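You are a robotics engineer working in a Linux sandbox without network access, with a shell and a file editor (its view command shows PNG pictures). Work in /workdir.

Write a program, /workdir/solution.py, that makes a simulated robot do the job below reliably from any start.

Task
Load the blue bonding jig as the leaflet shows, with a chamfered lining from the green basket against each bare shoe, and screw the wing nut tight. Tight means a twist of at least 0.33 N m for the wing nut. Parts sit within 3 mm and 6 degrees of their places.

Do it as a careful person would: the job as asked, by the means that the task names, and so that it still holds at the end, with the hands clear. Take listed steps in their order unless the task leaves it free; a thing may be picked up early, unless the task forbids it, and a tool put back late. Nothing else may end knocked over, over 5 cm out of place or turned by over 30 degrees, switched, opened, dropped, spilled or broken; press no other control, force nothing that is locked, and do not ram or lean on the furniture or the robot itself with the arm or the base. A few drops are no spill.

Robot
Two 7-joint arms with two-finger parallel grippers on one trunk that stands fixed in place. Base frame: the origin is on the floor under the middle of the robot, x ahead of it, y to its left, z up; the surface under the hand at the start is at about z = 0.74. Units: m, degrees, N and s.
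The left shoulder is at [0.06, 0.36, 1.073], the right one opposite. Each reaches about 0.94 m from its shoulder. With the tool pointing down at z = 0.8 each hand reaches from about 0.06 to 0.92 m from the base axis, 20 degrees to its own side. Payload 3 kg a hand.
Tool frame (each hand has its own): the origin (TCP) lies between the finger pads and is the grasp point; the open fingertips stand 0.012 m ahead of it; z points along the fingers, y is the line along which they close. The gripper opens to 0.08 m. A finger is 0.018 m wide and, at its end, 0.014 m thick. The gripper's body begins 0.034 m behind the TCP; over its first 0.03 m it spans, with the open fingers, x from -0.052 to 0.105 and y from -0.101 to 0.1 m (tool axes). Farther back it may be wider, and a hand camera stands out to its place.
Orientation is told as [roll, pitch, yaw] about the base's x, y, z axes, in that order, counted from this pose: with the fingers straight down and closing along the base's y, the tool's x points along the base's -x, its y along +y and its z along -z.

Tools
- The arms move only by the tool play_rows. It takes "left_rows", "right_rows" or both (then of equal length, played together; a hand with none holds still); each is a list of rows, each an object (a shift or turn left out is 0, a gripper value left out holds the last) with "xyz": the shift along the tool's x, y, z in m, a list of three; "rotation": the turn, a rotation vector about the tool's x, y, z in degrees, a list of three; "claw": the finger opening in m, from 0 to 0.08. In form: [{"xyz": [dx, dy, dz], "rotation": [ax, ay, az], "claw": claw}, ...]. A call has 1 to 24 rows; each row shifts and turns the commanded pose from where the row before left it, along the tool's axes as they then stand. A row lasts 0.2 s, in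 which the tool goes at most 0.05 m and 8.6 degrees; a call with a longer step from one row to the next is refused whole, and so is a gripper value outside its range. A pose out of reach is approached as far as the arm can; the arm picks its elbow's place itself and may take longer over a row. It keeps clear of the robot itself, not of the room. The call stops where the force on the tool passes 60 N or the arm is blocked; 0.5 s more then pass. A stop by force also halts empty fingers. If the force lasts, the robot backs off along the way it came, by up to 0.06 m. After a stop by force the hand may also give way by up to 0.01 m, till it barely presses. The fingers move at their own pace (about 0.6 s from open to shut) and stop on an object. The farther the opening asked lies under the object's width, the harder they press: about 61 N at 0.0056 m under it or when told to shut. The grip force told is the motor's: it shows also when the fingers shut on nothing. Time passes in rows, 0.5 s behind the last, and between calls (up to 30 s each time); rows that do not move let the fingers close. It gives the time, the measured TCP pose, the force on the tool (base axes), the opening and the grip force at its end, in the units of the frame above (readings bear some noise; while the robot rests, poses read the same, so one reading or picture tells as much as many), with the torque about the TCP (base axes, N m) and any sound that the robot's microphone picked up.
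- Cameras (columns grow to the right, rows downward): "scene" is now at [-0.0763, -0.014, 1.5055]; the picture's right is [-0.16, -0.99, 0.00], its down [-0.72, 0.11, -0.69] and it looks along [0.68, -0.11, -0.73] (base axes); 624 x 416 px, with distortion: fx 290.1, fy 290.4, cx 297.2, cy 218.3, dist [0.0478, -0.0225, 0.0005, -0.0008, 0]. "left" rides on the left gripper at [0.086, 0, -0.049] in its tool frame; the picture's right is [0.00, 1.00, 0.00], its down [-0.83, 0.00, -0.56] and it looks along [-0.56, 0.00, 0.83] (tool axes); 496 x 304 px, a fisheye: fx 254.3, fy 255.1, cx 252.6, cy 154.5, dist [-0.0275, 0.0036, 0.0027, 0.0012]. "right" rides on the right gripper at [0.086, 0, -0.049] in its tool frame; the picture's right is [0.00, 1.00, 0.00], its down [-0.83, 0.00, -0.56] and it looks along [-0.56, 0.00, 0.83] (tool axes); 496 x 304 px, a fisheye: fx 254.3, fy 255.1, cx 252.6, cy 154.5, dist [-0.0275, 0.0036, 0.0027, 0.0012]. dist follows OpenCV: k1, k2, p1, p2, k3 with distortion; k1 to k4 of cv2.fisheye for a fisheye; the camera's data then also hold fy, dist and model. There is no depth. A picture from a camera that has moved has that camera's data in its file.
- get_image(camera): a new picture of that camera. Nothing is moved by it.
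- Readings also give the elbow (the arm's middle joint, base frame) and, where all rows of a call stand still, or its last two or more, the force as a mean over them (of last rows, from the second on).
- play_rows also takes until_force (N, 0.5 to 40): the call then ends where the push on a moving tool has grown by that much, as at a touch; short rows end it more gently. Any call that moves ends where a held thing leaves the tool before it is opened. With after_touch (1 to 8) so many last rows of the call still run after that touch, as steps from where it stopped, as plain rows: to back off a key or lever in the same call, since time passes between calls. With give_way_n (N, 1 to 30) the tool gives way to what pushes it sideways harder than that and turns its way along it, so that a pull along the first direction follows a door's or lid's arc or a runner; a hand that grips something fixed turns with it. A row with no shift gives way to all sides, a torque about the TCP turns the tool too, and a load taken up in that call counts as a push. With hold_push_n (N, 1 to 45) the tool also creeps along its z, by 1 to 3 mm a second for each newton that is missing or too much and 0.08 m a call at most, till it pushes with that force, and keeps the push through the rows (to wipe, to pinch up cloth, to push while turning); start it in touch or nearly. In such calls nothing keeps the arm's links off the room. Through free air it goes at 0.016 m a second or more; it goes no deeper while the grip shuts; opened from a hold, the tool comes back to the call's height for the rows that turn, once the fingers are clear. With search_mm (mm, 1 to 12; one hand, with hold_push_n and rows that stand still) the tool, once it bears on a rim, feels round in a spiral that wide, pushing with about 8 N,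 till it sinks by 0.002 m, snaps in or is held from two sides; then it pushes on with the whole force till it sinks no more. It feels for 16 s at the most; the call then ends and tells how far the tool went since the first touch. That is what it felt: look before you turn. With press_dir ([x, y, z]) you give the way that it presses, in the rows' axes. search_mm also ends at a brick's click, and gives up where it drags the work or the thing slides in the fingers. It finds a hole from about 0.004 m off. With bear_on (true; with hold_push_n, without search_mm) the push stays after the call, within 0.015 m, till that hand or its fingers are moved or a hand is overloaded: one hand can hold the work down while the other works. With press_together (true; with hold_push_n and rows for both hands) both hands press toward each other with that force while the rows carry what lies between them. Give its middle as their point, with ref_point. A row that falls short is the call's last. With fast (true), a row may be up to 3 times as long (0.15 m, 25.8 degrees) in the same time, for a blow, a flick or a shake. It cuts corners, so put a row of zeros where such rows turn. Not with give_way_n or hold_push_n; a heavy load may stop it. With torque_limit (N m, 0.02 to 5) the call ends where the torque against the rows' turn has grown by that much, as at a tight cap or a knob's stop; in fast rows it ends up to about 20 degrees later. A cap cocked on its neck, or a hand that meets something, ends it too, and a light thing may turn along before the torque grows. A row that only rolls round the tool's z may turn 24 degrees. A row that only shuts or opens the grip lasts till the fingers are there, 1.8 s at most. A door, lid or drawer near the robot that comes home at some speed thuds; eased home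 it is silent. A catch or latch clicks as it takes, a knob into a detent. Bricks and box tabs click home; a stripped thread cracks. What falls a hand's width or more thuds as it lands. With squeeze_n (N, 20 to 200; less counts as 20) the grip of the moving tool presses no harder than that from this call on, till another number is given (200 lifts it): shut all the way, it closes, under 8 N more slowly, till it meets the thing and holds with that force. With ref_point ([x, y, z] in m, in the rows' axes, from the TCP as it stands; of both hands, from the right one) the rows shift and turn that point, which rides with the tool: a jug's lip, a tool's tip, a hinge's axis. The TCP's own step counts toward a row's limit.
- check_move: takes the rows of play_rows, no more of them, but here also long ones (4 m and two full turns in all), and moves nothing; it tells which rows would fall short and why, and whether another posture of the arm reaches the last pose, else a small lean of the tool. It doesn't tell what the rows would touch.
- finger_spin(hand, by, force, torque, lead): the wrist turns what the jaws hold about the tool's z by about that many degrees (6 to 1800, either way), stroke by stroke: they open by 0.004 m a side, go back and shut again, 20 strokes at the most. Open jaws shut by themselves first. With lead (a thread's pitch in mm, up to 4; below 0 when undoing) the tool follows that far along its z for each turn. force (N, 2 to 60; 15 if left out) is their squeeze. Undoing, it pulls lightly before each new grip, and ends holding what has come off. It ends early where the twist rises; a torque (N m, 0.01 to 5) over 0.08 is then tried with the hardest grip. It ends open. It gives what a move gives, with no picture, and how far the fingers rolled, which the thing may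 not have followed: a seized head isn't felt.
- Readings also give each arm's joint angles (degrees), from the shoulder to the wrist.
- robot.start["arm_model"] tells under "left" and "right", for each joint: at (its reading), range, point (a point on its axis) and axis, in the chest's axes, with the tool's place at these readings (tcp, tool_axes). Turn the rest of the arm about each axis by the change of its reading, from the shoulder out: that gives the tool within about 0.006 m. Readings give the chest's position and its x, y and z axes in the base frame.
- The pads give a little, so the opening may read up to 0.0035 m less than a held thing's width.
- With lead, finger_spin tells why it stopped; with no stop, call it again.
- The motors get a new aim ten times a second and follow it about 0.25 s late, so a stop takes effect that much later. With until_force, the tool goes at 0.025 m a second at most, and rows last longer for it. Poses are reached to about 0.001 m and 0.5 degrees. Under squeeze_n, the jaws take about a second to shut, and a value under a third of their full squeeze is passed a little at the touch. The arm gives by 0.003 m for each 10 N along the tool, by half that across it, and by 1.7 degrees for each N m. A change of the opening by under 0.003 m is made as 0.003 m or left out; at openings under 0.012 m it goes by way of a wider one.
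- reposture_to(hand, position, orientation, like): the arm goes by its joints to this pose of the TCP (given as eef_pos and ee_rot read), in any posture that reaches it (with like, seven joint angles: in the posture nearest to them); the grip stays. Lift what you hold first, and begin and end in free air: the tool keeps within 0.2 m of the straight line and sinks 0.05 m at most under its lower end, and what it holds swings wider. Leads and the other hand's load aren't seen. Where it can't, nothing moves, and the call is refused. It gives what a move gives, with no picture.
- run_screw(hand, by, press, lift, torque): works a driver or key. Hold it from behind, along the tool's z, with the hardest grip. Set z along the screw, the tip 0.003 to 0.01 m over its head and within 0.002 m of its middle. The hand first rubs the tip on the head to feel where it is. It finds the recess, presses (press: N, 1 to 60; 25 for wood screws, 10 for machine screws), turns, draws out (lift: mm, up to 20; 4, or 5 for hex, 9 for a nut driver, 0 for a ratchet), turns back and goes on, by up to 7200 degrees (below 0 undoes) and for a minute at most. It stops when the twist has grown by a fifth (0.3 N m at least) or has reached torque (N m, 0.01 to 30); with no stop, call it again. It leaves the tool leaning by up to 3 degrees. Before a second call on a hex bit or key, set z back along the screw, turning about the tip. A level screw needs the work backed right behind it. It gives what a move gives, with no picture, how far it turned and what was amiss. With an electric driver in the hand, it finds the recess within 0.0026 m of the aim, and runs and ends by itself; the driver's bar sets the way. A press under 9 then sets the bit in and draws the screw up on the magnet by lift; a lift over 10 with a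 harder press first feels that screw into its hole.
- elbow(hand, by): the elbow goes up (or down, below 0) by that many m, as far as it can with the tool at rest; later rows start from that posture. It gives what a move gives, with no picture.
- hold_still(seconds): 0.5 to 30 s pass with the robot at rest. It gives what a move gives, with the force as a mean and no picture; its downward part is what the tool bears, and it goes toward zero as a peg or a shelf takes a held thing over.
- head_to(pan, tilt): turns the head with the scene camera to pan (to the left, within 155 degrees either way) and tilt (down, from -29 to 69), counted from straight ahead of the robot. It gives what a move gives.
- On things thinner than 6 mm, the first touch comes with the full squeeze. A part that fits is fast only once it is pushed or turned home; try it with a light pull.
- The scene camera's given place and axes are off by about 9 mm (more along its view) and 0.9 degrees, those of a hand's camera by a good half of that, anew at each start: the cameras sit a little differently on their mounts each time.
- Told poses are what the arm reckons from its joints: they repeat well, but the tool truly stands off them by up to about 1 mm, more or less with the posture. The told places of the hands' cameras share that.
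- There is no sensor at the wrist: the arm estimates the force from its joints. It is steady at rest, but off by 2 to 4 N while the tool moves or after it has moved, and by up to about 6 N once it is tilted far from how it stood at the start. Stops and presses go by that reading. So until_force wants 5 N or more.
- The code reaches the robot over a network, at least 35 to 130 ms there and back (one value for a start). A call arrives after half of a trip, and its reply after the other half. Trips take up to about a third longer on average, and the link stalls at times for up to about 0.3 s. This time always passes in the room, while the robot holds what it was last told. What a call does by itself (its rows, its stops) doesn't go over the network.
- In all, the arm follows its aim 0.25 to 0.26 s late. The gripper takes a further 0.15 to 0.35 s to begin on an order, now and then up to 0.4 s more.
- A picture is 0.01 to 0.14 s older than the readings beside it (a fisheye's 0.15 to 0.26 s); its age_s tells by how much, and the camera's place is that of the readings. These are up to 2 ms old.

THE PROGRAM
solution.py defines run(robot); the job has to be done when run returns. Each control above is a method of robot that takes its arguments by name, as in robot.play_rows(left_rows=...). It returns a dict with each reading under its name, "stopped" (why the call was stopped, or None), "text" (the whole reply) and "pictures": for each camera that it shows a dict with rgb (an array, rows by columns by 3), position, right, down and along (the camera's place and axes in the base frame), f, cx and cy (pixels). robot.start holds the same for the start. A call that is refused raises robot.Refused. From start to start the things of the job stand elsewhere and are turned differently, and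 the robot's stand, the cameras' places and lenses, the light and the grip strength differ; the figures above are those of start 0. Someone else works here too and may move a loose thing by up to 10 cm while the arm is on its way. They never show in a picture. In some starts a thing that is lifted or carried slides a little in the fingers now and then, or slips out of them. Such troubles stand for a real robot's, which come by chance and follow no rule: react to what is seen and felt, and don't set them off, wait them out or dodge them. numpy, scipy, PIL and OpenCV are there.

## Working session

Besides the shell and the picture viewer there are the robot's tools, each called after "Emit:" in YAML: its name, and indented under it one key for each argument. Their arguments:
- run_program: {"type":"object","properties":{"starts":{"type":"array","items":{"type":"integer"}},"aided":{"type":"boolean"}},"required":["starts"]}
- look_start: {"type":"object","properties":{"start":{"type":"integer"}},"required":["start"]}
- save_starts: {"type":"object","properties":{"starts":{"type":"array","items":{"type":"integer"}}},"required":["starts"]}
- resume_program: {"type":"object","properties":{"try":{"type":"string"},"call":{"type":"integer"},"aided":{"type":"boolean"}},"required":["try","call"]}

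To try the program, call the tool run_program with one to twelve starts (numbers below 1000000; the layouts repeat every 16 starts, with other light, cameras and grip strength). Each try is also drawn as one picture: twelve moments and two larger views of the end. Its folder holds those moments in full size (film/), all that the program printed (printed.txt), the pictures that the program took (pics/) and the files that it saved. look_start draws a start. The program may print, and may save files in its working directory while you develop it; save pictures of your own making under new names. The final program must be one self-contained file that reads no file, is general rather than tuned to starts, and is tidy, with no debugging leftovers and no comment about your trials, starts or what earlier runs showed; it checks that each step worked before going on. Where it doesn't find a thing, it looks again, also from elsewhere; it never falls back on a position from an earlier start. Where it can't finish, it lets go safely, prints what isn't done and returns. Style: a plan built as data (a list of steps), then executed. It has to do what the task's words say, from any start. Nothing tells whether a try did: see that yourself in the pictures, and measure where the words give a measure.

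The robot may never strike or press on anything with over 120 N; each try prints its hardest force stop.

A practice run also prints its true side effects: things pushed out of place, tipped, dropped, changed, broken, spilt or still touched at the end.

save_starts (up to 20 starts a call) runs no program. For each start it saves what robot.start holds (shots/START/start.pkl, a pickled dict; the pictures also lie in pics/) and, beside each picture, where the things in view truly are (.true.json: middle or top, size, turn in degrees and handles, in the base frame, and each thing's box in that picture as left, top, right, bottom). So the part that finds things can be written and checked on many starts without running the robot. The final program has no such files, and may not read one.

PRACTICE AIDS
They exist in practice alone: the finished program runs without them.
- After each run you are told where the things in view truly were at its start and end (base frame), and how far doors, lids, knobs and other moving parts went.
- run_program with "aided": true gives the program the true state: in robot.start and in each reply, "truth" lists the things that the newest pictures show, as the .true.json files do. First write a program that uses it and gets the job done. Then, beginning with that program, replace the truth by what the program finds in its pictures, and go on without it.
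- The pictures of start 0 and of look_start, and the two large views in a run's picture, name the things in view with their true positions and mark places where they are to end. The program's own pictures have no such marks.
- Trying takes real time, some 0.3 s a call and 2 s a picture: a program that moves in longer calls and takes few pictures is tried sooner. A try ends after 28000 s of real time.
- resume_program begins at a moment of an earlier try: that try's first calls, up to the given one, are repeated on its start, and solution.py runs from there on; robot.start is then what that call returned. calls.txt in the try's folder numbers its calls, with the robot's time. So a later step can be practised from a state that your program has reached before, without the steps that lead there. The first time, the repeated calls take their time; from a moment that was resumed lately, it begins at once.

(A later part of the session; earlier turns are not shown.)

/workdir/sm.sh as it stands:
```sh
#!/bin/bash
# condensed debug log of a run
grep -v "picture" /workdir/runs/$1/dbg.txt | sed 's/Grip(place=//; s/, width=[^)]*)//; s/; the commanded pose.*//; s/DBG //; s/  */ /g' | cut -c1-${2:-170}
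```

Emit:
run_program:
  starts: [21,23,24,26,31,32,33,34,35,36,37,38]

```text
start 21: the program ran to its end; ended at 559 s after 314 calls; force stops 0; side effects: none; picture: runs/028_start21/film.png
truly, at the start (base frame, m): clamp ring middle [0.711, -0.201, 0.752], turned 86.0 degrees; spreader cone middle [0.575, -0.163, 0.758], turned -96.0 degrees; chamfered lining middle [0.506, 0.184, 0.758], turned -4.0 degrees; bare clutch shoe middle [0.45, -0.087, 0.755], turned 121.0 degrees; chamfered lining middle [0.561, 0.196, 0.758], turned 3.0 degrees; bare clutch shoe middle [0.45, -0.169, 0.755], turned -60.0 degrees; chamfered lining middle [0.616, 0.187, 0.758], turned 10.0 degrees; bare clutch shoe middle [0.476, -0.27, 0.755], turned 147.0 degrees; thick washer middle [0.422, -0.005, 0.759], turned 111.0 degrees; wing nut middle [0.667, 0.021, 0.756], turned -47.0 degrees; green basket middle [0.563, 0.191, 0.783], turned 2.0 degrees; red-taped bundle middle [0.601, -0.333, 0.755], turned 85.0 degrees; washer rest middle [0.422, -0.005, 0.751], turned -69.0 degrees; blue-taped bundle middle [0.727, -0.371, 0.755], turned -93.0 degrees
truly, at the end (base frame, m): clamp ring middle [0.573, 0.018, 0.766], turned 105.0 degrees; spreader cone middle [0.573, 0.018, 0.779], turned -74.0 degrees; chamfered lining middle [0.527, 0.015, 0.769], turned -174.0 degrees; bare clutch shoe middle [0.586, 0.049, 0.769], turned 65.0 degrees; chamfered lining middle [0.593, 0.062, 0.769], turned 65.0 degrees; bare clutch shoe middle [0.592, -0.007, 0.769], turned -54.0 degrees; chamfered lining middle [0.6, -0.021, 0.769], turned -55.0 degrees; bare clutch shoe middle [0.541, 0.016, 0.769], turned -174.0 degrees; thick washer middle [0.574, 0.019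, 0.794], turned 102.0 degrees; wing nut middle [0.573, 0.019, 0.807], turned 170.0 degrees; brown mailer front wall middle [0.505, -0.633, 0.746], turned to 0.0 degrees (shut 90.0, open 0.0); brown mailer right front ear middle [0.519, -0.751, 0.746], turned to -0.0 degrees (shut 90.0, open 0.0); brown mailer left front ear middle [0.493, -0.514, 0.746], turned to -0.0 degrees (shut 90.0, open 0.0); brown mailer middle [0.591, -0.623, 0.746], turned -84.0 degrees
truly, parts that move: brown mailer front wall turns from 90 (shut) to 0 (open) degrees: 0 at the start, 0 to 0 on the way, 0 at the end; brown mailer right front ear turns from 90 (shut) to 0 (open) degrees: -0 at the start, -0 to -0 on the way, -0 at the end; brown mailer left front ear turns from 90 (shut) to 0 (open) degrees: -0 at the start, -0 to -0 on the way, -0 at the end; brown mailer left inner wall turns from 90 (shut) to 0 (open) degrees: 0 at the start, 0 to 0 on the way, 0 at the end; brown mailer left wall top turns from 90 (shut) to 0 (open) degrees: 0 at the start, 0 to 0 on the way, 0 at the end; brown mailer left outer wall turns from 90 (shut) to 0 (open) degrees: 0 at the start, 0 to 0 on the way, 0 at the end; brown mailer left back ear turns from 90 (shut) to 0 (open) degrees: 0 at the start, 0 to 0 on the way, 0 at the end
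ALL DONE

start 23: the program ran to its end; ended at 223 s after 127 calls; force stops 0; side effects: none; picture: runs/028_start23/film.png
truly, at the start (base frame, m): clamp ring middle [0.817, -0.136, 0.739], turned 133.0 degrees; spreader cone middle [0.751, 0.139, 0.745], turned -49.0 degrees; chamfered lining middle [0.457, 0.086, 0.745], turned 48.0 degrees; bare clutch shoe middle [0.62, -0.201, 0.742], turned 69.0 degrees; chamfered lining middle [0.482, 0.137, 0.745], turned 55.0 degrees; bare clutch shoe middle [0.683, -0.173, 0.742], turned 49.0 degrees; chamfered lining middle [0.522, 0.175, 0.745], turned 62.0 degrees; bare clutch shoe middle [0.69, -0.278, 0.742], turned -175.0 degrees; thick washer middle [0.524, -0.101, 0.746], turned 155.0 degrees; wing nut middle [0.752, 0.002, 0.743], turned 146.0 degrees; green basket middle [0.487, 0.135, 0.77], turned 54.0 degrees; washer rest middle [0.524, -0.101, 0.738], turned -25.0 degrees; red-taped bundle middle [0.893, -0.268, 0.742], turned 125.0 degrees; leaflet middle [0.918, 0.208, 0.865], turned -40.0 degrees
truly, at the end (base frame, m): clamp ring middle [0.706, -0.226, 0.739], turned 117.0 degrees; spreader cone middle [0.751, 0.139, 0.745], turned -49.0 degrees; chamfered lining middle [0.457, 0.086, 0.745], turned 48.0 degrees; bare clutch shoe middle [0.637, 0.015, 0.756], turned 107.0 degrees; chamfered lining middle [0.482, 0.137, 0.745], turned 55.0 degrees; bare clutch shoe middle [0.678, -0.025, 0.756], turned -14.0 degrees; chamfered lining middle [0.522, 0.175, 0.745], turned 62.0 degrees; bare clutch shoe middle [0.623, -0.041, 0.756], turned -134.0 degrees; thick washer middle [0.524, -0.101, 0.746], turned 155.0 degrees; wing nut middle [0.752, 0.002, 0.743], turned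 146.0 degrees; red-taped bundle middle [0.893, -0.268, 0.742], turned 125.0 degrees; washer rest middle [0.524, -0.101, 0.738], turned -25.0 degrees; brown mailer left inner wall middle [0.937, -0.367, 0.733], turned to 0.0 degrees (shut 90.0, open 0.0); door lever middle [0.576, 0.78, 1.013], turned to -0.0 degrees (shut 0.0, open 40.0); brown mailer left wall top middle [0.96, -0.388, 0.733], turned to 0.0 degrees (shut 90.0, open 0.0); door middle [0.367, 0.979, 0.991], turned to 0.0 degrees (shut 0.0, open 100.0)
truly, parts that move: door lever turns from 0 (shut) to 40 (open) degrees: -0 at the start, -0 to -0 on the way, -0 at the end; door turns from 0 (shut) to 100 (open) degrees: 0 at the start, 0 to 0 on the way, 0 at the end; brown mailer left inner wall turns from 90 (shut) to 0 (open) degrees: 0 at the start, 0 to 0 on the way, 0 at the end; brown mailer left wall top turns from 90 (shut) to 0 (open) degrees: 0 at the start, 0 to 0 on the way, 0 at the end; brown mailer left front ear turns from 90 (shut) to 0 (open) degrees: -0 at the start, -0 to -0 on the way, -0 at the end; brown mailer left outer wall turns from 90 (shut) to 0 (open) degrees: 0 at the start, 0 to 0 on the way, 0 at the end
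Trouble: the right arm was held up: stopped in row 6 (right hand): the held thing left the tool; the commanded pose is now the measured one.
Trouble: the clamp ring is not seen in the fingers.
Traceback (most recent call last):
  File "solution.py", line 1912, in run
    if not job.carry_out(*step):
           ~~~~~~~~~~~~~^^^^^^^
  File "solution.py", line 1817, in carry_out
    getattr(self, action)(*arguments)
    ~~~~~~~~~~~~~~~~~~~~~^^^^^^^^^^^^
  File "solution.py", line 1720, in load
    for part, seat in itertools.product(self.find(kind), self.bench.free_seats(kind, seats)):
   
CRASH      ~~~~~~~~~~~~~~~~^^^^^^^^^^^^^^^^^^^^^^^^^^^^^^^^^^^^^^^^^^^^^^^^^^^^^^^^^^^^^^
  File "solution.py", line 597, in best_place
    scores += edges[way][z:z + self.RISE:2, y:y + wide, x:x + wide]
ValueError: operands could not be broadcast together with shapes (9,121,121) (9,121,118) (9,121,121)

start 24: the program ran to its end; ended at 488 s after 266 calls; force stops 0; side effects: none; picture: runs/028_start24/film.png
truly, at the start (base frame, m): clamp ring middle [0.798, -0.065, 0.75], turned 128.0 degrees; spreader cone middle [0.657, 0.084, 0.756], turned 135.0 degrees; chamfered lining middle [0.435, 0.09, 0.756], turned 40.0 degrees; bare clutch shoe middle [0.592, -0.189, 0.753], turned 94.0 degrees; chamfered lining middle [0.466, 0.137, 0.756], turned 47.0 degrees; bare clutch shoe middle [0.781, -0.218, 0.753], turned -46.0 degrees; chamfered lining middle [0.512, 0.169, 0.756], turned 54.0 degrees; bare clutch shoe middle [0.669, -0.246, 0.753], turned -101.0 degrees; thick washer middle [0.516, -0.065, 0.757], turned 131.0 degrees; wing nut middle [0.731, 0.041, 0.755], turned 124.0 degrees; green basket middle [0.471, 0.134, 0.781], turned 46.0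 degrees; washer rest middle [0.516, -0.065, 0.749], turned -49.0 degrees; leaflet middle [0.8, 0.264, 0.876], turned -38.0 degrees
truly, at the end (base frame, m): clamp ring middle [0.622, -0.034, 0.764], turned 142.0 degrees; spreader cone middle [0.622, -0.034, 0.777], turned 103.0 degrees; chamfered lining middle [0.667, -0.047, 0.767], turned -17.0 degrees; bare clutch shoe middle [0.615, -0.003, 0.767], turned 104.0 degrees; chamfered lining middle [0.611, 0.012, 0.767], turned 103.0 degrees; bare clutch shoe middle [0.654, -0.043, 0.767], turned -16.0 degrees; chamfered lining middle [0.588, -0.067, 0.767], turned -133.0 degrees; bare clutch shoe middle [0.599, -0.056, 0.767], turned -136.0 degrees; thick washer middle [0.622, -0.035, 0.792], turned 133.0 degrees; wing nut middle [0.622, -0.034, 0.806], turned -174.0 degrees; door lever middle [0.59, 0.765, 1.024], turned to -0.0 degrees (shut 0.0, open 40.0); door middle [0.391, 0.974, 1.002], turned to 0.0 degrees (shut 0.0, open 100.0)
truly, parts that move: door lever turns from 0 (shut) to 40 (open) degrees: -0 at the start, -0 to -0 on the way, -0 at the end; door turns from 0 (shut) to 100 (open) degrees: 0 at the start, 0 to 0 on the way, 0 at the end; brown mailer left inner wall turns from 90 (shut) to 0 (open) degrees: 0 at the start, 0 to 0 on the way, 0 at the end; brown mailer left wall top turns from 90 (shut) to 0 (open) degrees: 0 at the start, 0 to 0 on the way, 0 at the end; brown mailer left outer wall turns from 90 (shut) to 0 (open) degrees: 0 at the start, 0 to 0 on the way, 0 at the end; brown mailer left back ear turns from 90 (shut) to 0 (open) degrees: 0 at the start, 0 to 0 on the way, 0 at the end
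ALL DONE

start 26: the program ran to its end; ended at 659 s after 350 calls; force stops 0; side effects: none; picture: runs/028_start26/film.png
truly, at the start (base frame, m): clamp ring middle [0.836, 0.004, 0.754], turned 121.0 degrees; spreader cone middle [0.695, 0.203, 0.761], turned 85.0 degrees; chamfered lining middle [0.472, 0.215, 0.76], turned 39.0 degrees; bare clutch shoe middle [0.531, 0.042, 0.757], turned 138.0 degrees; chamfered lining middle [0.504, 0.261, 0.76], turned 46.0 degrees; bare clutch shoe middle [0.683, -0.037, 0.757], turned -51.0 degrees; chamfered lining middle [0.55, 0.293, 0.76], turned 53.0 degrees; bare clutch shoe middle [0.753, -0.162, 0.757], turned 33.0 degrees; thick washer middle [0.567, -0.012, 0.761], turned 126.0 degrees; wing nut middle [0.768, 0.114, 0.759], turned -40.0 degrees; green basket middle [0.508, 0.259, 0.785], turned 45.0 degrees; washer rest middle [0.567, -0.012, 0.753], turned -54.0 degrees
truly, at the end (base frame, m): clamp ring middle [0.656, 0.1, 0.768], turned 92.0 degrees; spreader cone middle [0.656, 0.101, 0.781], turned 72.0 degrees; chamfered lining middle [0.623, 0.066, 0.771], turned -135.0 degrees; bare clutch shoe middle [0.688, 0.093, 0.771], turned -13.0 degrees; chamfered lining middle [0.641, 0.145, 0.771], turned 108.0 degrees; bare clutch shoe middle [0.647, 0.131, 0.771], turned 107.0 degrees; chamfered lining middle [0.702, 0.088, 0.771], turned -14.0 degrees; bare clutch shoe middle [0.634, 0.076, 0.771], turned -132.0 degrees; thick washer middle [0.656, 0.1, 0.796], turned 128.0 degrees; wing nut middle [0.656, 0.1, 0.809], turned -70.0 degrees; door lever middle [0.577, 0.896, 1.028], turned to -0.0 degrees (shut 0.0, open 40.0); door middle [0.367, 1.093, 1.006], turned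 to 0.0 degrees (shut 0.0, open 100.0)
truly, parts that move: door lever turns from 0 (shut) to 40 (open) degrees: -0 at the start, -0 to -0 on the way, -0 at the end; door turns from 0 (shut) to 100 (open) degrees: 0 at the start, 0 to 0 on the way, 0 at the end; brown mailer left inner wall turns from 90 (shut) to 0 (open) degrees: 0 at the start, 0 to 0 on the way, 0 at the end; brown mailer left wall top turns from 90 (shut) to 0 (open) degrees: 0 at the start, 0 to 0 on the way, 0 at the end; brown mailer left front ear turns from 90 (shut) to 0 (open) degrees: -0 at the start, -0 to -0 on the way, -0 at the end; brown mailer left outer wall turns from 90 (shut) to 0 (open) degrees: 0 at the start, 0 to 0 on the way, 0 at the end; brown mailer left back ear turns from 90 (shut) to 0 (open) degrees: 0 at the start, 0 to 0 on the way, 0 at the end
Trouble: the shoe has moved.
Trouble: the shoe has moved.
ALL DONE

start 31: the program ran to its end; ended at 676 s after 365 calls; force stops 0; side effects: none; picture: runs/028_start31/film.png
truly, at the start (base frame, m): clamp ring middle [0.882, -0.054, 0.748], turned -66.0 degrees; spreader cone middle [0.727, 0.146, 0.754], turned 80.0 degrees; chamfered lining middle [0.454, 0.135, 0.754], turned 36.0 degrees; bare clutch shoe middle [0.707, -0.081, 0.751], turned -76.0 degrees; chamfered lining middle [0.489, 0.179, 0.754], turned 43.0 degrees; bare clutch shoe middle [0.629, -0.148, 0.751], turned 58.0 degrees; chamfered lining middle [0.537, 0.208, 0.754], turned 50.0 degrees; bare clutch shoe middle [0.776, -0.202, 0.751], turned -154.0 degrees; thick washer middle [0.548, -0.068, 0.755], turned 144.0 degrees; wing nut middle [0.792, 0.054, 0.752], turned -76.0 degrees; washer rest middle [0.548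, -0.068, 0.747], turned -36.0 degrees; green basket middle [0.493, 0.177, 0.779], turned 42.0 degrees; red-taped bundle middle [0.901, -0.237, 0.761], turned -58.0 degrees; leaflet middle [0.822, 0.32, 0.874], turned -41.0 degrees
truly, at the end (base frame, m): clamp ring middle [0.665, 0.022, 0.762], turned -126.0 degrees; spreader cone middle [0.665, 0.022, 0.775], turned 65.0 degrees; chamfered lining middle [0.709, 0.009, 0.765], turned -16.0 degrees; bare clutch shoe middle [0.695, 0.013, 0.765], turned -16.0 degrees; chamfered lining middle [0.653, 0.067, 0.765], turned 104.0 degrees; bare clutch shoe middle [0.657, 0.053, 0.765], turned 104.0 degrees; chamfered lining middle [0.631, -0.011, 0.765], turned -135.0 degrees; bare clutch shoe middle [0.641, -0.001, 0.765], turned -136.0 degrees; thick washer middle [0.664, 0.022, 0.79], turned -72.0 degrees; wing nut middle [0.665, 0.022, 0.803], turned 4.0 degrees; door lever middle [0.626, 0.821, 1.022], turned to -0.0 degrees (shut 0.0, open 40.0); door middle [0.426, 1.028, 1.0], turned to 0.0 degrees (shut 0.0, open 100.0)
truly, parts that move: door lever turns from 0 (shut) to 40 (open) degrees: -0 at the start, -0 to -0 on the way, -0 at the end; door turns from 0 (shut) to 100 (open) degrees: 0 at the start, 0 to 0 on the way, 0 at the end; brown mailer left inner wall turns from 90 (shut) to 0 (open) degrees: 0 at the start, 0 to 0 on the way, 0 at the end; brown mailer left wall top turns from 90 (shut) to 0 (open) degrees: 0 at the start, 0 to 0 on the way, 0 at the end; brown mailer left outer wall turns from 90 (shut) to 0 (open) degrees: 0 at the start, 0 to 0 on the way, 0 at the end; brown mailer left back ear turns from 90 (shut) to 0 (open) degrees: 0 at the start, 0 to 0 on the way, 0 at the end
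Trouble: the washer does not go onto its seat.
ALL DONE

start 32: the program ran to its end; ended at 308 s after 121 calls; force stops 0; side effects: none; picture: runs/028_start32/film.png
truly, at the start (base frame, m): clamp ring middle [0.894, -0.17, 0.747], turned -131.0 degrees; spreader cone middle [0.707, 0.011, 0.754], turned -70.0 degrees; chamfered lining middle [0.475, 0.066, 0.753], turned 30.0 degrees; bare clutch shoe middle [0.585, -0.26, 0.75], turned 168.0 degrees; chamfered lining middle [0.514, 0.107, 0.753], turned 37.0 degrees; bare clutch shoe middle [0.658, -0.307, 0.75], turned -68.0 degrees; chamfered lining middle [0.565, 0.13, 0.753], turned 44.0 degrees; bare clutch shoe middle [0.756, -0.259, 0.75], turned -137.0 degrees; thick washer middle [0.52, -0.146, 0.754], turned 112.0 degrees; wing nut middle [0.769, -0.09, 0.751], turned 95.0 degrees; washer rest middle [0.52, -0.146, 0.746], turned -68.0 degrees; green basket middle [0.518, 0.103, 0.778], turned 36.0 degrees; red-taped bundle middle [0.88, -0.347, 0.75], turned -59.0 degrees; leaflet middle [0.934, 0.132, 0.873], turned -46.0 degrees
truly, at the end (base frame, m): clamp ring middle [0.894, -0.17, 0.747], turned -131.0 degrees; spreader cone middle [0.707, 0.011, 0.754], turned -70.0 degrees; chamfered lining middle [0.475, 0.066, 0.753], turned 30.0 degrees; bare clutch shoe middle [0.585, -0.26, 0.75], turned 168.0 degrees; chamfered lining middle [0.514, 0.107, 0.753], turned 37.0 degrees; bare clutch shoe middle [0.658, -0.307, 0.75], turned -68.0 degrees; chamfered lining middle [0.565, 0.13, 0.753], turned 44.0 degrees; bare clutch shoe middle [0.756, -0.259, 0.75], turned -137.0 degrees; thick washer middle [0.52, -0.146, 0.754], turned 112.0 degrees; wing nut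 middle [0.769, -0.09, 0.751], turned 95.0 degrees; door middle [0.443, 0.93, 0.999], turned to 0.0 degrees (shut 0.0, open 100.0); door lever middle [0.637, 0.717, 1.021], turned to -0.0 degrees (shut 0.0, open 40.0)
truly, parts that move: door turns from 0 (shut) to 100 (open) degrees: 0 at the start, 0 to 0 on the way, 0 at the end; door lever turns from 0 (shut) to 40 (open) degrees: -0 at the start, -0 to -0 on the way, -0 at the end; brown mailer left inner wall turns from 90 (shut) to 0 (open) degrees: 0 at the start, 0 to 0 on the way, 0 at the end; brown mailer left front ear turns from 90 (shut) to 0 (open) degrees: -0 at the start, -0 to -0 on the way, -0 at the end; brown mailer left wall top turns from 90 (shut) to 0 (open) degrees: 0 at the start, 0 to 0 on the way, 0 at the end; brown mailer left outer wall turns from 90 (shut) to 0 (open) degrees: 0 at the start, 0 to 0 on the way, 0 at the end; brown mailer left back ear turns from 90 (shut) to 0 (open) degrees: 0 at the start, 0 to 0 on the way, 0 at the end
Trouble: no shoe was found.
NOT DONE put the first shoe on its pins

start 33: the program ran to its end; ended at 634 s after 332 calls; force stops 0; side effects: none; picture: runs/028_start33/film.png
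truly, at the start (base frame, m): clamp ring middle [0.876, -0.027, 0.75], turned 146.0 degrees; spreader cone middle [0.736, 0.161, 0.756], turned 49.0 degrees; chamfered lining middle [0.49, 0.114, 0.756], turned 47.0 degrees; bare clutch shoe middle [0.7, -0.133, 0.753], turned -176.0 degrees; chamfered lining middle [0.515, 0.164, 0.756], turned 54.0 degrees; bare clutch shoe middle [0.832, -0.17, 0.753], turned -55.0 degrees; chamfered lining middle [0.556, 0.202, 0.756], turned 61.0 degrees; bare clutch shoe middle [0.746, -0.231, 0.753], turned -103.0 degrees; thick washer middle [0.6, -0.028, 0.757], turned 144.0 degrees; wing nut middle [0.797, 0.123, 0.755], turned -39.0 degrees; washer rest middle [0.6, -0.028, 0.749], turned -36.0 degrees; green basket middle [0.52, 0.163, 0.781], turned 53.0 degrees; leaflet middle [0.862, 0.307, 0.876], turned -27.0 degrees
truly, at the end (base frame, m): clamp ring middle [0.707, 0.049, 0.764], turned 108.0 degrees; spreader cone middle [0.706, 0.048, 0.777], turned 130.0 degrees; chamfered lining middle [0.678, 0.013, 0.767], turned -129.0 degrees; bare clutch shoe middle [0.695, 0.079, 0.767], turned 112.0 degrees; chamfered lining middle [0.689, 0.092, 0.767], turned 113.0 degrees; bare clutch shoe middle [0.738, 0.044, 0.767], turned -9.0 degrees; chamfered lining middle [0.753, 0.042, 0.767], turned -11.0 degrees; bare clutch shoe middle [0.687, 0.024, 0.767], turned -128.0 degrees; thick washer middle [0.706, 0.048, 0.792], turned -104.0 degrees; wing nut middle [0.706, 0.049, 0.805], turned 83.0 degrees; door lever middle [0.563, 0.835, 1.024], turned to -0.0 degrees (shut 0.0, open 40.0); door middle [0.337, 1.015, 1.002], turned to 0.0 degrees (shut 0.0, open 100.0)
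truly, parts that move: door lever turns from 0 (shut) to 40 (open) degrees: -0 at the start, -0 to -0 on the way, -0 at the end; door turns from 0 (shut) to 100 (open) degrees: 0 at the start, 0 to 0 on the way, 0 at the end; brown mailer left inner wall turns from 90 (shut) to 0 (open) degrees: 0 at the start, 0 to 0 on the way, 0 at the end; brown mailer left wall top turns from 90 (shut) to 0 (open) degrees: 0 at the start, 0 to 0 on the way, 0 at the end; brown mailer left front ear turns from 90 (shut) to 0 (open) degrees: -0 at the start, -0 to -0 on the way, -0 at the end; brown mailer left outer wall turns from 90 (shut) to 0 (open) degrees: 0 at the start, 0 to 0 on the way, 0 at the end; brown mailer left back ear turns from 90 (shut) to 0 (open) degrees: 0 at the start, 0 to 0 on the way, 0 at the end
ALL DONE

start 34: the program ran to its end; ended at 564 s after 308 calls; force stops 0; side effects: none; picture: runs/028_start34/film.png
truly, at the start (base frame, m): clamp ring middle [0.646, -0.174, 0.745], turned 104.0 degrees; spreader cone middle [0.644, 0.066, 0.751], turned -162.0 degrees; chamfered lining middle [0.406, 0.206, 0.751], turned 2.0 degrees; bare clutch shoe middle [0.527, -0.061, 0.748], turned 97.0 degrees; chamfered lining middle [0.46, 0.223, 0.751], turned 9.0 degrees; bare clutch shoe middle [0.393, -0.075, 0.748], turned -7.0 degrees; chamfered lining middle [0.515, 0.221, 0.751], turned 16.0 degrees; bare clutch shoe middle [0.524, -0.235, 0.748], turned -74.0 degrees; thick washer middle [0.363, 0.049, 0.752], turned 83.0 degrees; wing nut middle [0.697, -0.052, 0.749], turned -56.0 degrees; red-taped bundle middle [0.545, -0.305, 0.748], turned -96.0 degrees; green basket middle [0.462, 0.219, 0.776], turned 8.0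 degrees; blue-taped bundle middle [0.67, -0.348, 0.748], turned -94.0 degrees; brown mailer left inner wall middle [0.514, -0.412, 0.739], turned to 0.0 degrees (shut 90.0, open 0.0); washer rest middle [0.363, 0.049, 0.744], turned -97.0 degrees; brown mailer left wall top middle [0.517, -0.443, 0.739], turned to 0.0 degrees (shut 90.0, open 0.0)
truly, at the end (base frame, m): clamp ring middle [0.522, 0.043, 0.759], turned 119.0 degrees; spreader cone middle [0.522, 0.044, 0.772], turned 158.0 degrees; chamfered lining middle [0.475, 0.039, 0.762], turned -175.0 degrees; bare clutch shoe middle [0.535, 0.073, 0.762], turned 65.0 degrees; chamfered lining middle [0.541, 0.085, 0.762], turned 65.0 degrees; bare clutch shoe middle [0.49, 0.04, 0.762], turned -174.0 degrees; chamfered lining middle [0.549, 0.005, 0.762], turned -55.0 degrees; bare clutch shoe middle [0.541, 0.017, 0.762], turned -54.0 degrees; thick washer middle [0.522, 0.043, 0.787], turned 72.0 degrees; wing nut middle [0.521, 0.043, 0.8], turned -178.0 degrees; brown mailer front wall middle [0.445, -0.607, 0.739], turned to 0.0 degrees (shut 90.0, open 0.0); brown mailer right front ear middle [0.458, -0.726, 0.739], turned to -0.0 degrees (shut 90.0, open 0.0); brown mailer left front ear middle [0.435, -0.488, 0.739], turned to -0.0 degrees (shut 90.0, open 0.0); brown mailer middle [0.532, -0.599, 0.739], turned -84.0 degrees; brown mailer right outer wall middle [0.544, -0.723, 0.739], turned to 0.0 degrees (shut 90.0, open 0.0); brown mailer right wall top middle [0.547, -0.754, 0.739], turned to 0.0 degrees (shut 90.0, open 0.0)
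truly, parts that move: brown mailer left inner wall turns from 90 (shut) to 0 (open) degrees: 0 at the start, 0 to 0 on the way, 0 at the end; brown mailer left wall top turns from 90 (shut) to 0 (open) degrees: 0 at the start, 0 to 0 on the way, 0 at the end; brown mailer front wall turns from 90 (shut) to 0 (open) degrees: 0 at the start, 0 to 0 on the way, 0 at the end; brown mailer right front ear turns from 90 (shut) to 0 (open) degrees: -0 at the start, -0 to -0 on the way, -0 at the end; brown mailer left front ear turns from 90 (shut) to 0 (open) degrees: -0 at the start, -0 to -0 on the way, -0 at the end; brown mailer right outer wall turns from 90 (shut) to 0 (open) degrees: 0 at the start, 0 to 0 on the way, 0 at the end; brown mailer right wall top turns from 90 (shut) to 0 (open) degrees: 0 at the start, 0 to 0 on the way, 0 at the end; brown mailer left outer wall turns from 90 (shut) to 0 (open) degrees: 0 at the start, 0 to 0 on the way, 0 at the end
ALL DONE

start 35: the program ran to its end; ended at 509 s after 281 calls; force stops 0; side effects: none; picture: runs/028_start35/film.png
truly, at the start (base frame, m): clamp ring middle [0.567, -0.208, 0.748], turned 20.0 degrees; spreader cone middle [0.651, 0.012, 0.754], turned 90.0 degrees; chamfered lining middle [0.494, 0.207, 0.754], turned -22.0 degrees; bare clutch shoe middle [0.37, -0.127, 0.751], turned -116.0 degrees; chamfered lining middle [0.549, 0.201, 0.754], turned -15.0 degrees; bare clutch shoe middle [0.424, -0.226, 0.751], turned -96.0 degrees; chamfered lining middle [0.599, 0.176, 0.754], turned -8.0 degrees; bare clutch shoe middle [0.33, -0.221, 0.751], turned -162.0 degrees; thick washer middle [0.341, 0.021, 0.755], turned 89.0 degrees; wing nut middle [0.695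, -0.064, 0.752], turned 39.0 degrees; green basket middle [0.549, 0.196, 0.779], turned -16.0 degrees; leaflet middle [0.851, 0.004, 0.873], turned -87.0 degrees; red-taped bundle middle [0.496, -0.36, 0.751], turned 79.0 degrees; blue-taped bundle middle [0.618, -0.41, 0.751], turned -99.0 degrees
truly, at the end (base frame, m): clamp ring middle [0.503, -0.007, 0.762], turned 37.0 degrees; spreader cone middle [0.503, -0.007, 0.775], turned 61.0 degrees; chamfered lining middle [0.456, -0.007, 0.765], turned 180.0 degrees; bare clutch shoe middle [0.47, -0.008, 0.765], turned -179.0 degrees; chamfered lining middle [0.526, 0.034, 0.765], turned 62.0 degrees; bare clutch shoe middle [0.519, -0.035, 0.765], turned -59.0 degrees; chamfered lining middle [0.527, -0.047, 0.765], turned -58.0 degrees; bare clutch shoe middle [0.519, 0.021, 0.765], turned 61.0 degrees; thick washer middle [0.502, -0.007, 0.79], turned 75.0 degrees; wing nut middle [0.502, -0.007, 0.803], turned 177.0 degrees; brown mailer front wall middle [0.372, -0.649, 0.742], turned to 0.0 degrees (shut 90.0, open 0.0); brown mailer right front ear middle [0.374, -0.768, 0.742], turned to -0.0 degrees (shut 90.0, open 0.0); brown mailer left front ear middle [0.371, -0.53, 0.742], turned to -0.0 degrees (shut 90.0, open 0.0); brown mailer middle [0.459, -0.648, 0.742], turned -89.0 degrees; brown mailer right outer wall middle [0.46, -0.773, 0.742], turned to 0.0 degrees (shut 90.0, open 0.0); brown mailer left outer wall middle [0.457, -0.523, 0.742], turned to 0.0 degrees (shut 90.0, open 0.0)
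truly, parts that move: brown mailer front wall turns from 90 (shut) to 0 (open) degrees: 0 at the start, 0 to 0 on the way, 0 at the end; brown mailer left front ear turns from 90 (shut) to 0 (open) degrees: -0 at the start, -0 to -0 on the way, -0 at the end; brown mailer right outer wall turns from 90 (shut) to 0 (open) degrees: 0 at the start, 0 to 0 on the way, 0 at the end; brown mailer left outer wall turns from 90 (shut) to 0 (open) degrees: 0 at the start, 0 to 0 on the way, 0 at the end; brown mailer left wall top turns from 90 (shut) to 0 (open) degrees: 0 at the start, 0 to 0 on the way, 0 at the end; brown mailer right front ear turns from 90 (shut) to 0 (open) degrees: -0 at the start, -0 to -0 on the way, -0 at the end; brown mailer left inner wall turns from 90 (shut) to 0 (open) degrees: 0 at the start, 0 to 0 on the way, 0 at the end
ALL DONE

start 36: the program ran to its end; ended at 507 s after 274 calls; force stops 0; side effects: none; picture: runs/028_start36/film.png
truly, at the start (base frame, m): clamp ring middle [0.589, -0.168, 0.754], turned 118.0 degrees; spreader cone middle [0.65, 0.078, 0.76], turned -5.0 degrees; chamfered lining middle [0.376, 0.181, 0.76], turned 2.0 degrees; bare clutch shoe middle [0.355, -0.101, 0.757], turned 179.0 degrees; chamfered lining middle [0.429, 0.199, 0.76], turned 9.0 degrees; bare clutch shoe middle [0.459, -0.229, 0.757], turned -89.0 degrees; chamfered lining middle [0.485, 0.196, 0.76], turned 16.0 degrees; bare clutch shoe middle [0.36, -0.214, 0.757], turned 109.0 degrees; thick washer middle [0.436, -0.111, 0.761], turned 94.0 degrees; wing nut middle [0.667, -0.038, 0.759], turned -4.0 degrees; green basket middle [0.431, 0.194, 0.785], turned 8.0 degrees; washer rest middle [0.436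, -0.111, 0.753], turned -86.0 degrees; red-taped bundle middle [0.505, -0.328, 0.757], turned -96.0 degrees; blue-taped bundle middle [0.63, -0.372, 0.757], turned -94.0 degrees; brown mailer left inner wall middle [0.473, -0.436, 0.748], turned to 0.0 degrees (shut 90.0, open 0.0); leaflet middle [0.828, 0.109, 0.88], turned -79.0 degrees
truly, at the end (base frame, m): clamp ring middle [0.483, 0.02, 0.768], turned 138.0 degrees; spreader cone middle [0.483, 0.02, 0.781], turned -60.0 degrees; chamfered lining middle [0.435, 0.015, 0.771], turned -175.0 degrees; bare clutch shoe middle [0.496, 0.049, 0.771], turned 65.0 degrees; chamfered lining middle [0.503, 0.062, 0.771], turned 65.0 degrees; bare clutch shoe middle [0.501, -0.006, 0.771], turned -54.0 degrees; chamfered lining middle [0.51, -0.019, 0.771], turned -57.0 degrees; bare clutch shoe middle [0.451, 0.017, 0.771], turned -175.0 degrees; thick washer middle [0.483, 0.019, 0.796], turned 99.0 degrees; wing nut middle [0.483, 0.02, 0.809], turned -170.0 degrees; brown mailer front wall middle [0.404, -0.63, 0.748], turned to 0.0 degrees (shut 90.0, open 0.0); brown mailer right front ear middle [0.416, -0.749, 0.748], turned to -0.0 degrees (shut 90.0, open 0.0); brown mailer left front ear middle [0.394, -0.511, 0.748], turned to -0.0 degrees (shut 90.0, open 0.0); brown mailer middle [0.49, -0.622, 0.748], turned -85.0 degrees; brown mailer right outer wall middle [0.502, -0.746, 0.748], turned to 0.0 degrees (shut 90.0, open 0.0); brown mailer right wall top middle [0.505, -0.778, 0.748], turned to 0.0 degrees (shut 90.0, open 0.0)
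truly, parts that move: brown mailer left inner wall turns from 90 (shut) to 0 (open) degrees: 0 at the start, 0 to 0 on the way, 0 at the end; brown mailer front wall turns from 90 (shut) to 0 (open) degrees: 0 at the start, 0 to 0 on the way, 0 at the end; brown mailer right front ear turns from 90 (shut) to 0 (open) degrees: -0 at the start, -0 to -0 on the way, -0 at the end; brown mailer left front ear turns from 90 (shut) to 0 (open) degrees: -0 at the start, -0 to -0 on the way, -0 at the end; brown mailer right outer wall turns from 90 (shut) to 0 (open) degrees: 0 at the start, 0 to 0 on the way, 0 at the end; brown mailer right wall top turns from 90 (shut) to 0 (open) degrees: 0 at the start, 0 to 0 on the way, 0 at the end; brown mailer left wall top turns from 90 (shut) to 0 (open) degrees: 0 at the start, 0 to 0 on the way, 0 at the end; brown mailer left outer wall turns from 90 (shut) to 0 (open) degrees: 0 at the start, 0 to 0 on the way, 0 at the end
ALL DONE

start 37: the program ran to its end; ended at 578 s after 307 calls; force stops 0; side effects: none; picture: runs/028_start37/film.png
truly, at the start (base frame, m): clamp ring middle [0.711, -0.201, 0.752], turned 86.0 degrees; spreader cone middle [0.575, -0.163, 0.758], turned -96.0 degrees; chamfered lining middle [0.506, 0.184, 0.758], turned -4.0 degrees; bare clutch shoe middle [0.45, -0.087, 0.755], turned 121.0 degrees; chamfered lining middle [0.561, 0.196, 0.758], turned 3.0 degrees; bare clutch shoe middle [0.45, -0.169, 0.755], turned -60.0 degrees; chamfered lining middle [0.616, 0.187, 0.758], turned 10.0 degrees; bare clutch shoe middle [0.476, -0.27, 0.755], turned 147.0 degrees; thick washer middle [0.422, -0.005, 0.759], turned 111.0 degrees; wing nut middle [0.667, 0.021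, 0.756], turned -47.0 degrees; green basket middle [0.563, 0.191, 0.783], turned 2.0 degrees; red-taped bundle middle [0.601, -0.333, 0.755], turned 85.0 degrees; washer rest middle [0.422, -0.005, 0.751], turned -69.0 degrees; brown mailer left inner wall middle [0.571, -0.437, 0.746], turned to 0.0 degrees (shut 90.0, open 0.0); blue-taped bundle middle [0.727, -0.371, 0.755], turned -93.0 degrees; brown mailer left wall top middle [0.574, -0.468, 0.746], turned to 0.0 degrees (shut 90.0, open 0.0)
truly, at the end (base frame, m): clamp ring middle [0.573, 0.019, 0.766], turned 106.0 degrees; spreader cone middle [0.573, 0.019, 0.779], turned -75.0 degrees; chamfered lining middle [0.527, 0.014, 0.769], turned -175.0 degrees; bare clutch shoe middle [0.587, 0.049, 0.769], turned 66.0 degrees; chamfered lining middle [0.592, 0.062, 0.769], turned 66.0 degrees; bare clutch shoe middle [0.592, -0.008, 0.769], turned -54.0 degrees; chamfered lining middle [0.6, -0.019, 0.769], turned -55.0 degrees; bare clutch shoe middle [0.541, 0.015, 0.769], turned -174.0 degrees; thick washer middle [0.573, 0.018, 0.794], turned 101.0 degrees; wing nut middle [0.573, 0.019, 0.807], turned -177.0 degrees; brown mailer front wall middle [0.505, -0.633, 0.746], turned to 0.0 degrees (shut 90.0, open 0.0); brown mailer right front ear middle [0.519, -0.751, 0.746], turned to -0.0 degrees (shut 90.0, open 0.0); brown mailer left front ear middle [0.493, -0.514, 0.746], turned to -0.0 degrees (shut 90.0, open 0.0); brown mailer middle [0.591, -0.623, 0.746], turned -84.0 degrees
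truly, parts that move: brown mailer left inner wall turns from 90 (shut) to 0 (open) degrees: 0 at the start, 0 to 0 on the way, 0 at the end; brown mailer left wall top turns from 90 (shut) to 0 (open) degrees: 0 at the start, 0 to 0 on the way, 0 at the end; brown mailer front wall turns from 90 (shut) to 0 (open) degrees: 0 at the start, 0 to 0 on the way, 0 at the end; brown mailer right front ear turns from 90 (shut) to 0 (open) degrees: -0 at the start, -0 to -0 on the way, -0 at the end; brown mailer left front ear turns from 90 (shut) to 0 (open) degrees: -0 at the start, -0 to -0 on the way, -0 at the end; brown mailer left outer wall turns from 90 (shut) to 0 (open) degrees: 0 at the start, 0 to 0 on the way, 0 at the end; brown mailer left back ear turns from 90 (shut) to 0 (open) degrees: 0 at the start, 0 to 0 on the way, 0 at the end
ALL DONE

start 38: the program ran to its end; ended at 2006 s after 736 calls; force stops 0; side effects: none; picture: runs/028_start38/film.png
truly, at the start (base frame, m): clamp ring middle [0.879, -0.066, 0.741], turned 138.0 degrees; spreader cone middle [0.696, 0.144, 0.747], turned 25.0 degrees; chamfered lining middle [0.478, 0.174, 0.747], turned 42.0 degrees; bare clutch shoe middle [0.672, -0.178, 0.744], turned -41.0 degrees; chamfered lining middle [0.507, 0.221, 0.747], turned 49.0 degrees; bare clutch shoe middle [0.768, -0.123, 0.744], turned 40.0 degrees; chamfered lining middle [0.552, 0.255, 0.747], turned 56.0 degrees; bare clutch shoe middle [0.805, -0.298, 0.744], turned 115.0 degrees; thick washer middle [0.516, -0.043, 0.748], turned 161.0 degrees; wing nut middle [0.854, 0.048, 0.745], turned -112.0 degrees; green basket middle [0.512, 0.219, 0.772], turned 48.0 degrees; washer rest middle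 [0.516, -0.043, 0.74], turned -19.0 degrees; leaflet middle [0.89, 0.274, 0.866], turned -51.0 degrees
truly, at the end (base frame, m): clamp ring middle [0.658, 0.017, 0.755], turned 94.0 degrees; spreader cone middle [0.658, 0.017, 0.768], turned 17.0 degrees; chamfered lining middle [0.627, -0.017, 0.757], turned -135.0 degrees; bare clutch shoe middle [0.69, 0.009, 0.758], turned -12.0 degrees; chamfered lining middle [0.645, 0.061, 0.757], turned 107.0 degrees; bare clutch shoe middle [0.637, -0.007, 0.758], turned -133.0 degrees; chamfered lining middle [0.704, 0.005, 0.757], turned -15.0 degrees; bare clutch shoe middle [0.649, 0.047, 0.758], turned 107.0 degrees; thick washer middle [0.659, 0.016, 0.782], turned 119.0 degrees; wing nut middle [0.658, 0.016, 0.796], turned 5.0 degrees; door lever middle [0.579, 0.812, 1.014], turned to -0.0 degrees (shut 0.0, open 40.0); door middle [0.368, 1.009, 0.993], turned to 0.0 degrees (shut 0.0, open 100.0)
truly, parts that move: door lever turns from 0 (shut) to 40 (open) degrees: -0 at the start, -0 to -0 on the way, -0 at the end; door turns from 0 (shut) to 100 (open) degrees: 0 at the start, 0 to 0 on the way, 0 at the end; brown mailer left inner wall turns from 90 (shut) to 0 (open) degrees: 0 at the start, 0 to 0 on the way, 0 at the end; brown mailer left wall top turns from 90 (shut) to 0 (open) degrees: 0 at the start, 0 to 0 on the way, 0 at the end; brown mailer left front ear turns from 90 (shut) to 0 (open) degrees: -0 at the start, -0 to -0 on the way, -0 at the end; brown mailer left outer wall turns from 90 (shut) to 0 (open) degrees: 0 at the start, 0 to 0 on the way, 0 at the end; brown mailer left back ear turns from 90 (shut) to 0 (open) degrees: 0 at the start, 0 to 0 on the way, 0 at the end
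Trouble: the shoe is not where it was seen.
Trouble: the shoe is not where it was seen.
Trouble: the shoe is not where it was seen.
Trouble: the shoe is not where it was seen.
Trouble: the shoe is not where it was seen.
Trouble: the shoe is not where it was seen.
Trouble: the shoe is not where it was seen.
Trouble: the shoe is not where it was seen.
Trouble: the shoe is not where it was seen.
ALL DONE
```

```bash
cd /workdir && ./sm.sh 028_start32 170 | head -14; echo; ./sm.sh 028_start38 140 | head -50; echo; ./sm.sh 028_start26 140 | grep -B4 -A5 "has moved" | head -30; echo; ./sm.sh 028_start31 140 | sed -n '/step 10/,/step 11/p'; ./sm.sh 028_start23 140 | sed -n '/step 5/,$p' | head -20
```

```text
== step 0 find the jig call 0 cpu 1
== step 1 find the parts call 3 cpu 2
calibrated right 5 [-0.89 0.92 7.39 -0.34 0.06 0.4 ] [652.47 -83.47 752.37 -0.04 0.05 42.3 ]
survey [0.52 0.09 0.74] []
survey [ 0.73 -0.19 0.74] [('washer', 1.44), ('wing nut', 1.91)]
survey [ 0.58 -0.19 0.74] [('washer', 1.44), ('wing nut', 1.91)]
survey [ 0.88 -0.19 0.74] [('washer', 1.44), ('wing nut', 1.91)]
survey [0.73 0.11 0.74] [('washer', 1.44), ('wing nut', 1.91)]
survey [ 0.43 -0.19 0.74] [('washer', 1.44), ('wing nut', 1.91)]
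survey [ 0.73 -0.49 0.74] [('washer', 1.44), ('wing nut', 1.91)]
survey [ 0.58 -0.49 0.74] [('washer', 1.44), ('wing nut', 1.91)]
survey [ 1.03 -0.34 0.74] [('washer', 1.44), ('wing nut', 1.91)]
survey [ 0.88 -0.49 0.74] [('washer', 1.44), ('wing nut', 1.91)]
survey [0.43 0.11 0.74] [('washer', 1.44), ('wing nut', 1.91)]

== step 0 find the jig call 0 cpu 1
== step 1 find the parts call 3 cpu 2
calibrated right 5 [-3.67 -5.17 5.51 -0.22 0.11 -0.11] [657.87 16.78 747.13 0.01 -0.02 47.17]
survey [0.51 0.21 0.73] []
survey [ 0.73 -0.09 0.73] [('shoe', 1.52), ('shoe', 1.5), ('clamp ring', 1.91), ('spreader cone', 1.44), ('wing nut', 1.75)]
survey [ 0.58 -0.09 0.73] [('shoe', 1.5), ('clamp ring', 1.91), ('spreader cone', 1.44), ('wing nut', 1.75), ('shoe', 1.52), ('washer', 1.82
survey [ 0.88 -0.09 0.73] [('clamp ring', 1.91), ('spreader cone', 1.44), ('wing nut', 1.75), ('shoe', 1.52), ('washer', 1.82), ('shoe', 1.5
survey [0.73 0.21 0.73] [('clamp ring', 1.91), ('spreader cone', 1.44), ('wing nut', 1.75), ('shoe', 1.52), ('washer', 1.82), ('shoe', 1.55)
survey [ 0.43 -0.09 0.73] [('clamp ring', 1.91), ('spreader cone', 1.44), ('wing nut', 1.75), ('shoe', 1.52), ('washer', 1.82), ('shoe', 1.5
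survey [ 0.73 -0.39 0.73] [('clamp ring', 1.91), ('spreader cone', 1.44), ('wing nut', 1.75), ('shoe', 1.52), ('washer', 1.82), ('shoe', 1.5
== step 2 put the first shoe on its pins call 27 cpu 33
choose 0.9 right [30.3 0. 10.5] 80.0 lean 0 0 0 0
again shoe 1.74 [ 1.09 0.72 0.02 0. 0. -0.12]
close 0.9 504 [-0.03 -0.42 -0.32 0. 0. 0.06]
grasp off [ 0.93 -0.35 -0.23 -0. 0.1 0.26] 0.0
width 76.8
held 0.93 504 [-0.3 0.08 0.21 0.29 -0.56 0.01]
held 0.93 504 [-0.3 0.08 0.21 0.29 -0.56 0.01]
line up [-0.03 -0.23 -0.36 0.26 0.03 0.03] [-0.18 -0.31 -0. 0.39 -0.26 0.32]
lowered 0.0 0.0 1.0199323028923235 [3. 0.9 1.3]
seated shoe 0.95 [-0.07 0. 1.1 0.47 0.47 0.35] 0.8413500987077096 0.7543899801878341
== step 3 put the second shoe on its pins call 45 cpu 36
choose 0.9 right [30.3 0. 10.5] 80.0 lean 0 0 0 0
again shoe 0.0 [-0.45 0.65 -0.17 -0. -0. 0.18]
fallen 0.89 [884. -61. 754.] 90; 0.78 [ 768. -123. 743.] 1; 0.71 [884. -63. 749.] 91;
fallen 0.47 [ 770. -123. 750.] 21; 0.31 [871. -21. 765.] 74; 0.00 [ 769. -121. 751.] 23;
choose 0.9 right [30.3 0. 10.5] 80.0 lean 0 0 0 0
again shoe 0.0 [-0.38 -0.47 -0.16 -0. -0. -0.03]
fallen 0.88 [881. -52. 750.] 86; 0.80 [ 768. -122. 743.] 1; 0.00 [832. -87. 763.] 2;
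fallen 0.46 [ 764. -121. 752.] 20; 0.45 [ 769. -124. 750.] 20; 0.38 [ 765. -123. 751.] 19;
choose 0.9 right [30.3 0. 10.5] 80.0 lean 0 0 0 0
again shoe 0.0 [-0.26 -0.2 0.04 -0. -0. -0.02]
fallen 0.90 [882. -53. 750.] 87; 0.79 [ 768. -122. 743.] 1; 0.75 [881. -61. 752.] 89;
fallen 0.53 [ 770. -123. 750.] 21; 0.41 [ 765. -121. 750.] 17; 0.34 [ 769. -122. 750.] 24;
choose 0.9 right [30.3 0. 10.5] 80.0 lean 0 0 0 0
again shoe 0.0 [-0.43 -0.47 -0.23 -0. -0. -0.03]
fallen 0.86 [880. -52. 750.] 85; 0.00 [ 768. -122. 743.] 1; 0.00 [829. -82. 750.] 3;
fallen 0.30 [868. -19. 765.] 71; 0.30 [871. -18. 765.] 72; 0.00 [ 769. -120. 751.] 25;
fallen 0.86 [875. -44. 755.] 93; 0.76 [877. -42. 753.] 90; 0.75 [884. -39. 754.] 85;
fallen 0.87 [871. 134. 753.] 70; 0.86 [873. 131. 754.] 70; 0.74 [875. -50. 757.] 106;
choose 0.9 right [30.3 0. 10.5] 80.0 lean 0 0 0 0
again shoe 0.0 [-1.72 -1.3 -0.19 -0. -0. 0.11]
Trouble: the shoe is not where it was seen.
fallen 0.93 [880. -52. 750.] 86; 0.79 [ 768. -122. 742.] 1; 0.29 [883. -8. 754.] 89;
fallen 0.41 [ 771. -122. 750.] 25; 0.40 [ 766. -123. 750.] 19; 0.36 [ 769. -121. 752.] 25;
choose 1.1 right [30.3 0. 10.5] 80.0 lean 0 0 0 0
again shoe 0.0 [-0.57 -1.02 -0.01 0. -0. -0.05]
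fallen 1.50 [ 805. -297. 743.] 1; 1.50 [ 805. -297. 743.] 1; 0.46 [ 798. -301. 743.] 179;
choose 1.1 right [30.3 0. 10.5] 80.0 lean 0 0 0 0
again shoe 0.0 [-0.06 -0.08 -0.01 -0. 0. -0.02]

== step 2 put the first shoe on its pins call 27 cpu 30
choose 1.0 right [30.3 0. 10.5] 80.0 lean 0 0 0 0
again shoe 1.7 [ 2.17 0.05 -0.93 0. -0. 0.59]
close 0.32 504 [-0.7 0.24 0.35 0. 0. 0.36]
Trouble: the shoe has moved.
fallen 1.57 [684. -37. 757.] 0; 0.92 [ 684. -120. 766.] 94; 0.91 [796. -21. 760.] 178;
choose 1.6 right [30.3 0. 10.5] 80.0 lean 0 0 0 0
again shoe 1.44 [ 0.32 -2.37 -0.25 0. -0. 0.1 ]
close 0.13 557 [-0.46 0.22 -0.12 0. 0. -0.06]
Trouble: the shoe has moved.
fallen 1.52 [ 776. -232. 758.] 0; 0.95 [ 774. -228. 758.] 0; 0.90 [ 773. -233. 757.] 180;
choose 1.6 right [30.3 0. 10.5] 80.0 lean 0 0 0 0
again shoe 1.44 [ 0.03 -1.43 0.16 0. -0. 0.26]
close 0.83 557 [ 0.12 0.35 -0.42 -0. -0. -0.05]
grasp off [ 0.17 0.01 -0.05 -0.2 -0.2 0.35] 0.0

== step 10 put the washer on the cone call 192 cpu 73
choose 1.1 left [ 0. 0. -2.5] 44 lean 0 0 0 0
again washer 1.78 [-1.81 0.83 -0.22 -0. 0. -0. ]
close 0.93 246 [ 0.06 1.33 -0.09 -0. -0. 0. ]
grasp off [ 0.18 0.11 -0.17 0.1 0.3 0.3 ] 0.0
width 28.6
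held 0.87 213 [ 0.34 0.9 0.55 0.7 -0.57 0.01]
held 0.93 214 [-1.69 1.13 1.65 0.49 -1.44 -0.09]
line up [0.36 0.04 0.33 0.12 0.16 0.69] [ 1.13 0.87 0.02 0.5 -0.67 0.47]
 [208] stopped: stopped in row 7 (left hand): the force on the tool changed by as much as was asked
lowered 2.25 14.654474517610149 17.2044745176102 [ 0.8 -0.2 1.5]
held 0.83 213 [ 0.34 0.87 0.5 0.96 -0.4 0.01]
held 0.93 214 [-1.73 1.15 1.65 0.41 -1.22 -0.1 ]
line up [0.48 0.19 0.12 0.14 0.2 0.56] [-0.18 -0.47 -0.01 0.06 0.31 -0.24]
 [213] stopped: stopped in row 7 (left hand): the force on the tool changed by as much as was asked
lowered 2.8125 14.04825170039936 17.160751700399324 [ 0.9 1.6 -0.3]
held 0.89 213 [ 0.23 0.87 0.56 0.82 1.42 -0. ]
held 0.95 212 [-1.73 1.12 1.65 0.43 0.63 -0.09]
line up [0. 0. 0. 0. 0. 0.] [ 0.07 0.1 -0. 0.02 1.82 -0.31]
 [217] stopped: stopped in row 7 (left hand): the force on the tool changed by as much as was asked
lowered 2.8125 13.804972436497364 16.917472436497327 [0.5 1.3 0.8]
held 0.7 198 [ 0.05 0.35 0.15 2.33 3.56 -0.05]
held 0.9 209 [-0.74 1.1 1.09 0.16 5.9 -0.05]
line up [0.12 0.16 0.03 0.15 0.19 0.62] [-1.95 0.37 0.2 -0.49 4.4 0.77]
held 0.73 198 [ 0.09 0.4 0.23 2.07 3.9 -0.04]
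held 0.89 209 [-0.69 1.05 1.08 0.28 6.01 -0.05]
line up [-0.25 -0.08 0.43 0.17 0.31 0.53] [ 0.33 0.51 -0.03 0.29 0.11 0.04]
 [223] stopped: stopped in row 8 (left hand): the force on the tool changed by as much as was asked
lowered 2.25 13.134434168985187 15.68443416898524 [1.4 0.2 0.7]
Trouble: the washer does not go onto its seat.
held 0.33 196 [-0.23 0.04 -0.41 0. 0.98 0. ]
held 0.79 202 [-0.83 1.08 1.27 -0.82 11.61 0.05]
fallen 1.73 [548. -68. 753.] 1;
choose 1.4 left [ 0. 0. -2.5] 44 lean 1 0 1 0
again washer 1.69 [ 0.5 -1.37 0.37 1.32 0.77 0. ]
close 0.93 245 [-0.46 -0.44 -0.07 -0.61 -0.38 -0. ]
grasp off [ 0. -0.06 0.13 -0.14 0.46 0.02] 0.0
width 28.299999999999997
held 0.94 212 [ 0.19 1.02 -0.13 -0.9 -0.08 -0. ]
held 0.89 211 [-1.55 1.18 0.78 -0.9 -0.92 -0.12]
line up [ 0.24 0.67 -0.07 0.16 0.22 0.98] [-0.32 0.71 -0.01 -0.81 0.13 0.65]
lowered 3.375 0.0 4.351644980581271 [3.7 2.9 2.9]
seated washer 0.83 [-0.63 -0.12 -0.45 -0.07 -0.21 -0. ] 0.7833121808296309 0.22056795976173785
== step 11 start the wing nut on its thread call 259 cpu 83
== step 5 lay the clamp ring round the shoes call 101 cpu 38
choose 2.0 right [ 0. 57.6 7. ] 24 lean 0 0 0 0
again clamp ring 1.55 [ 0.14 0.27 -0.53 0. 0. -0. ]
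close 0.78 1218 [ 0.03 0.23 -0.31 -0. 0. -0. ]
grasp off [-0.02 0.17 -0.3 0. -0.1 -0.3 ] 0.0
width 6.4
held 0.32 1095 [0.01 0.07 0.17 0.04 0.35 0.05]
held 0.5 1047 [ 1.22 1.41 -1.28 -0.58 -4.31 0.74]
Trouble: the clamp ring is not seen in the fingers.
held 0.33 1101 [ 0.1 0.16 -0.03 0.01 0.65 0.5 ]
held 0.38 1124 [ 0.99 0.73 6.88 -0.34 -5.2 -0.13]
Traceback (most recent call last):
 File "solution.py", line 1912, in run
 if not job.carry_out(*step):
 ~~~~~~~~~~~~~^^^^^^^
 File "solution.py", line 1817, in carry_out
 getattr(self, action)(*arguments)
 ~~~~~~~~~~~~~~~~~~~~~^^^^^^^^^^^^
 File "solution.py", line 1720, in load
 for part, seat in itertools.product(self.find(kind), self.bench.free_seats(kind, seats)):
```

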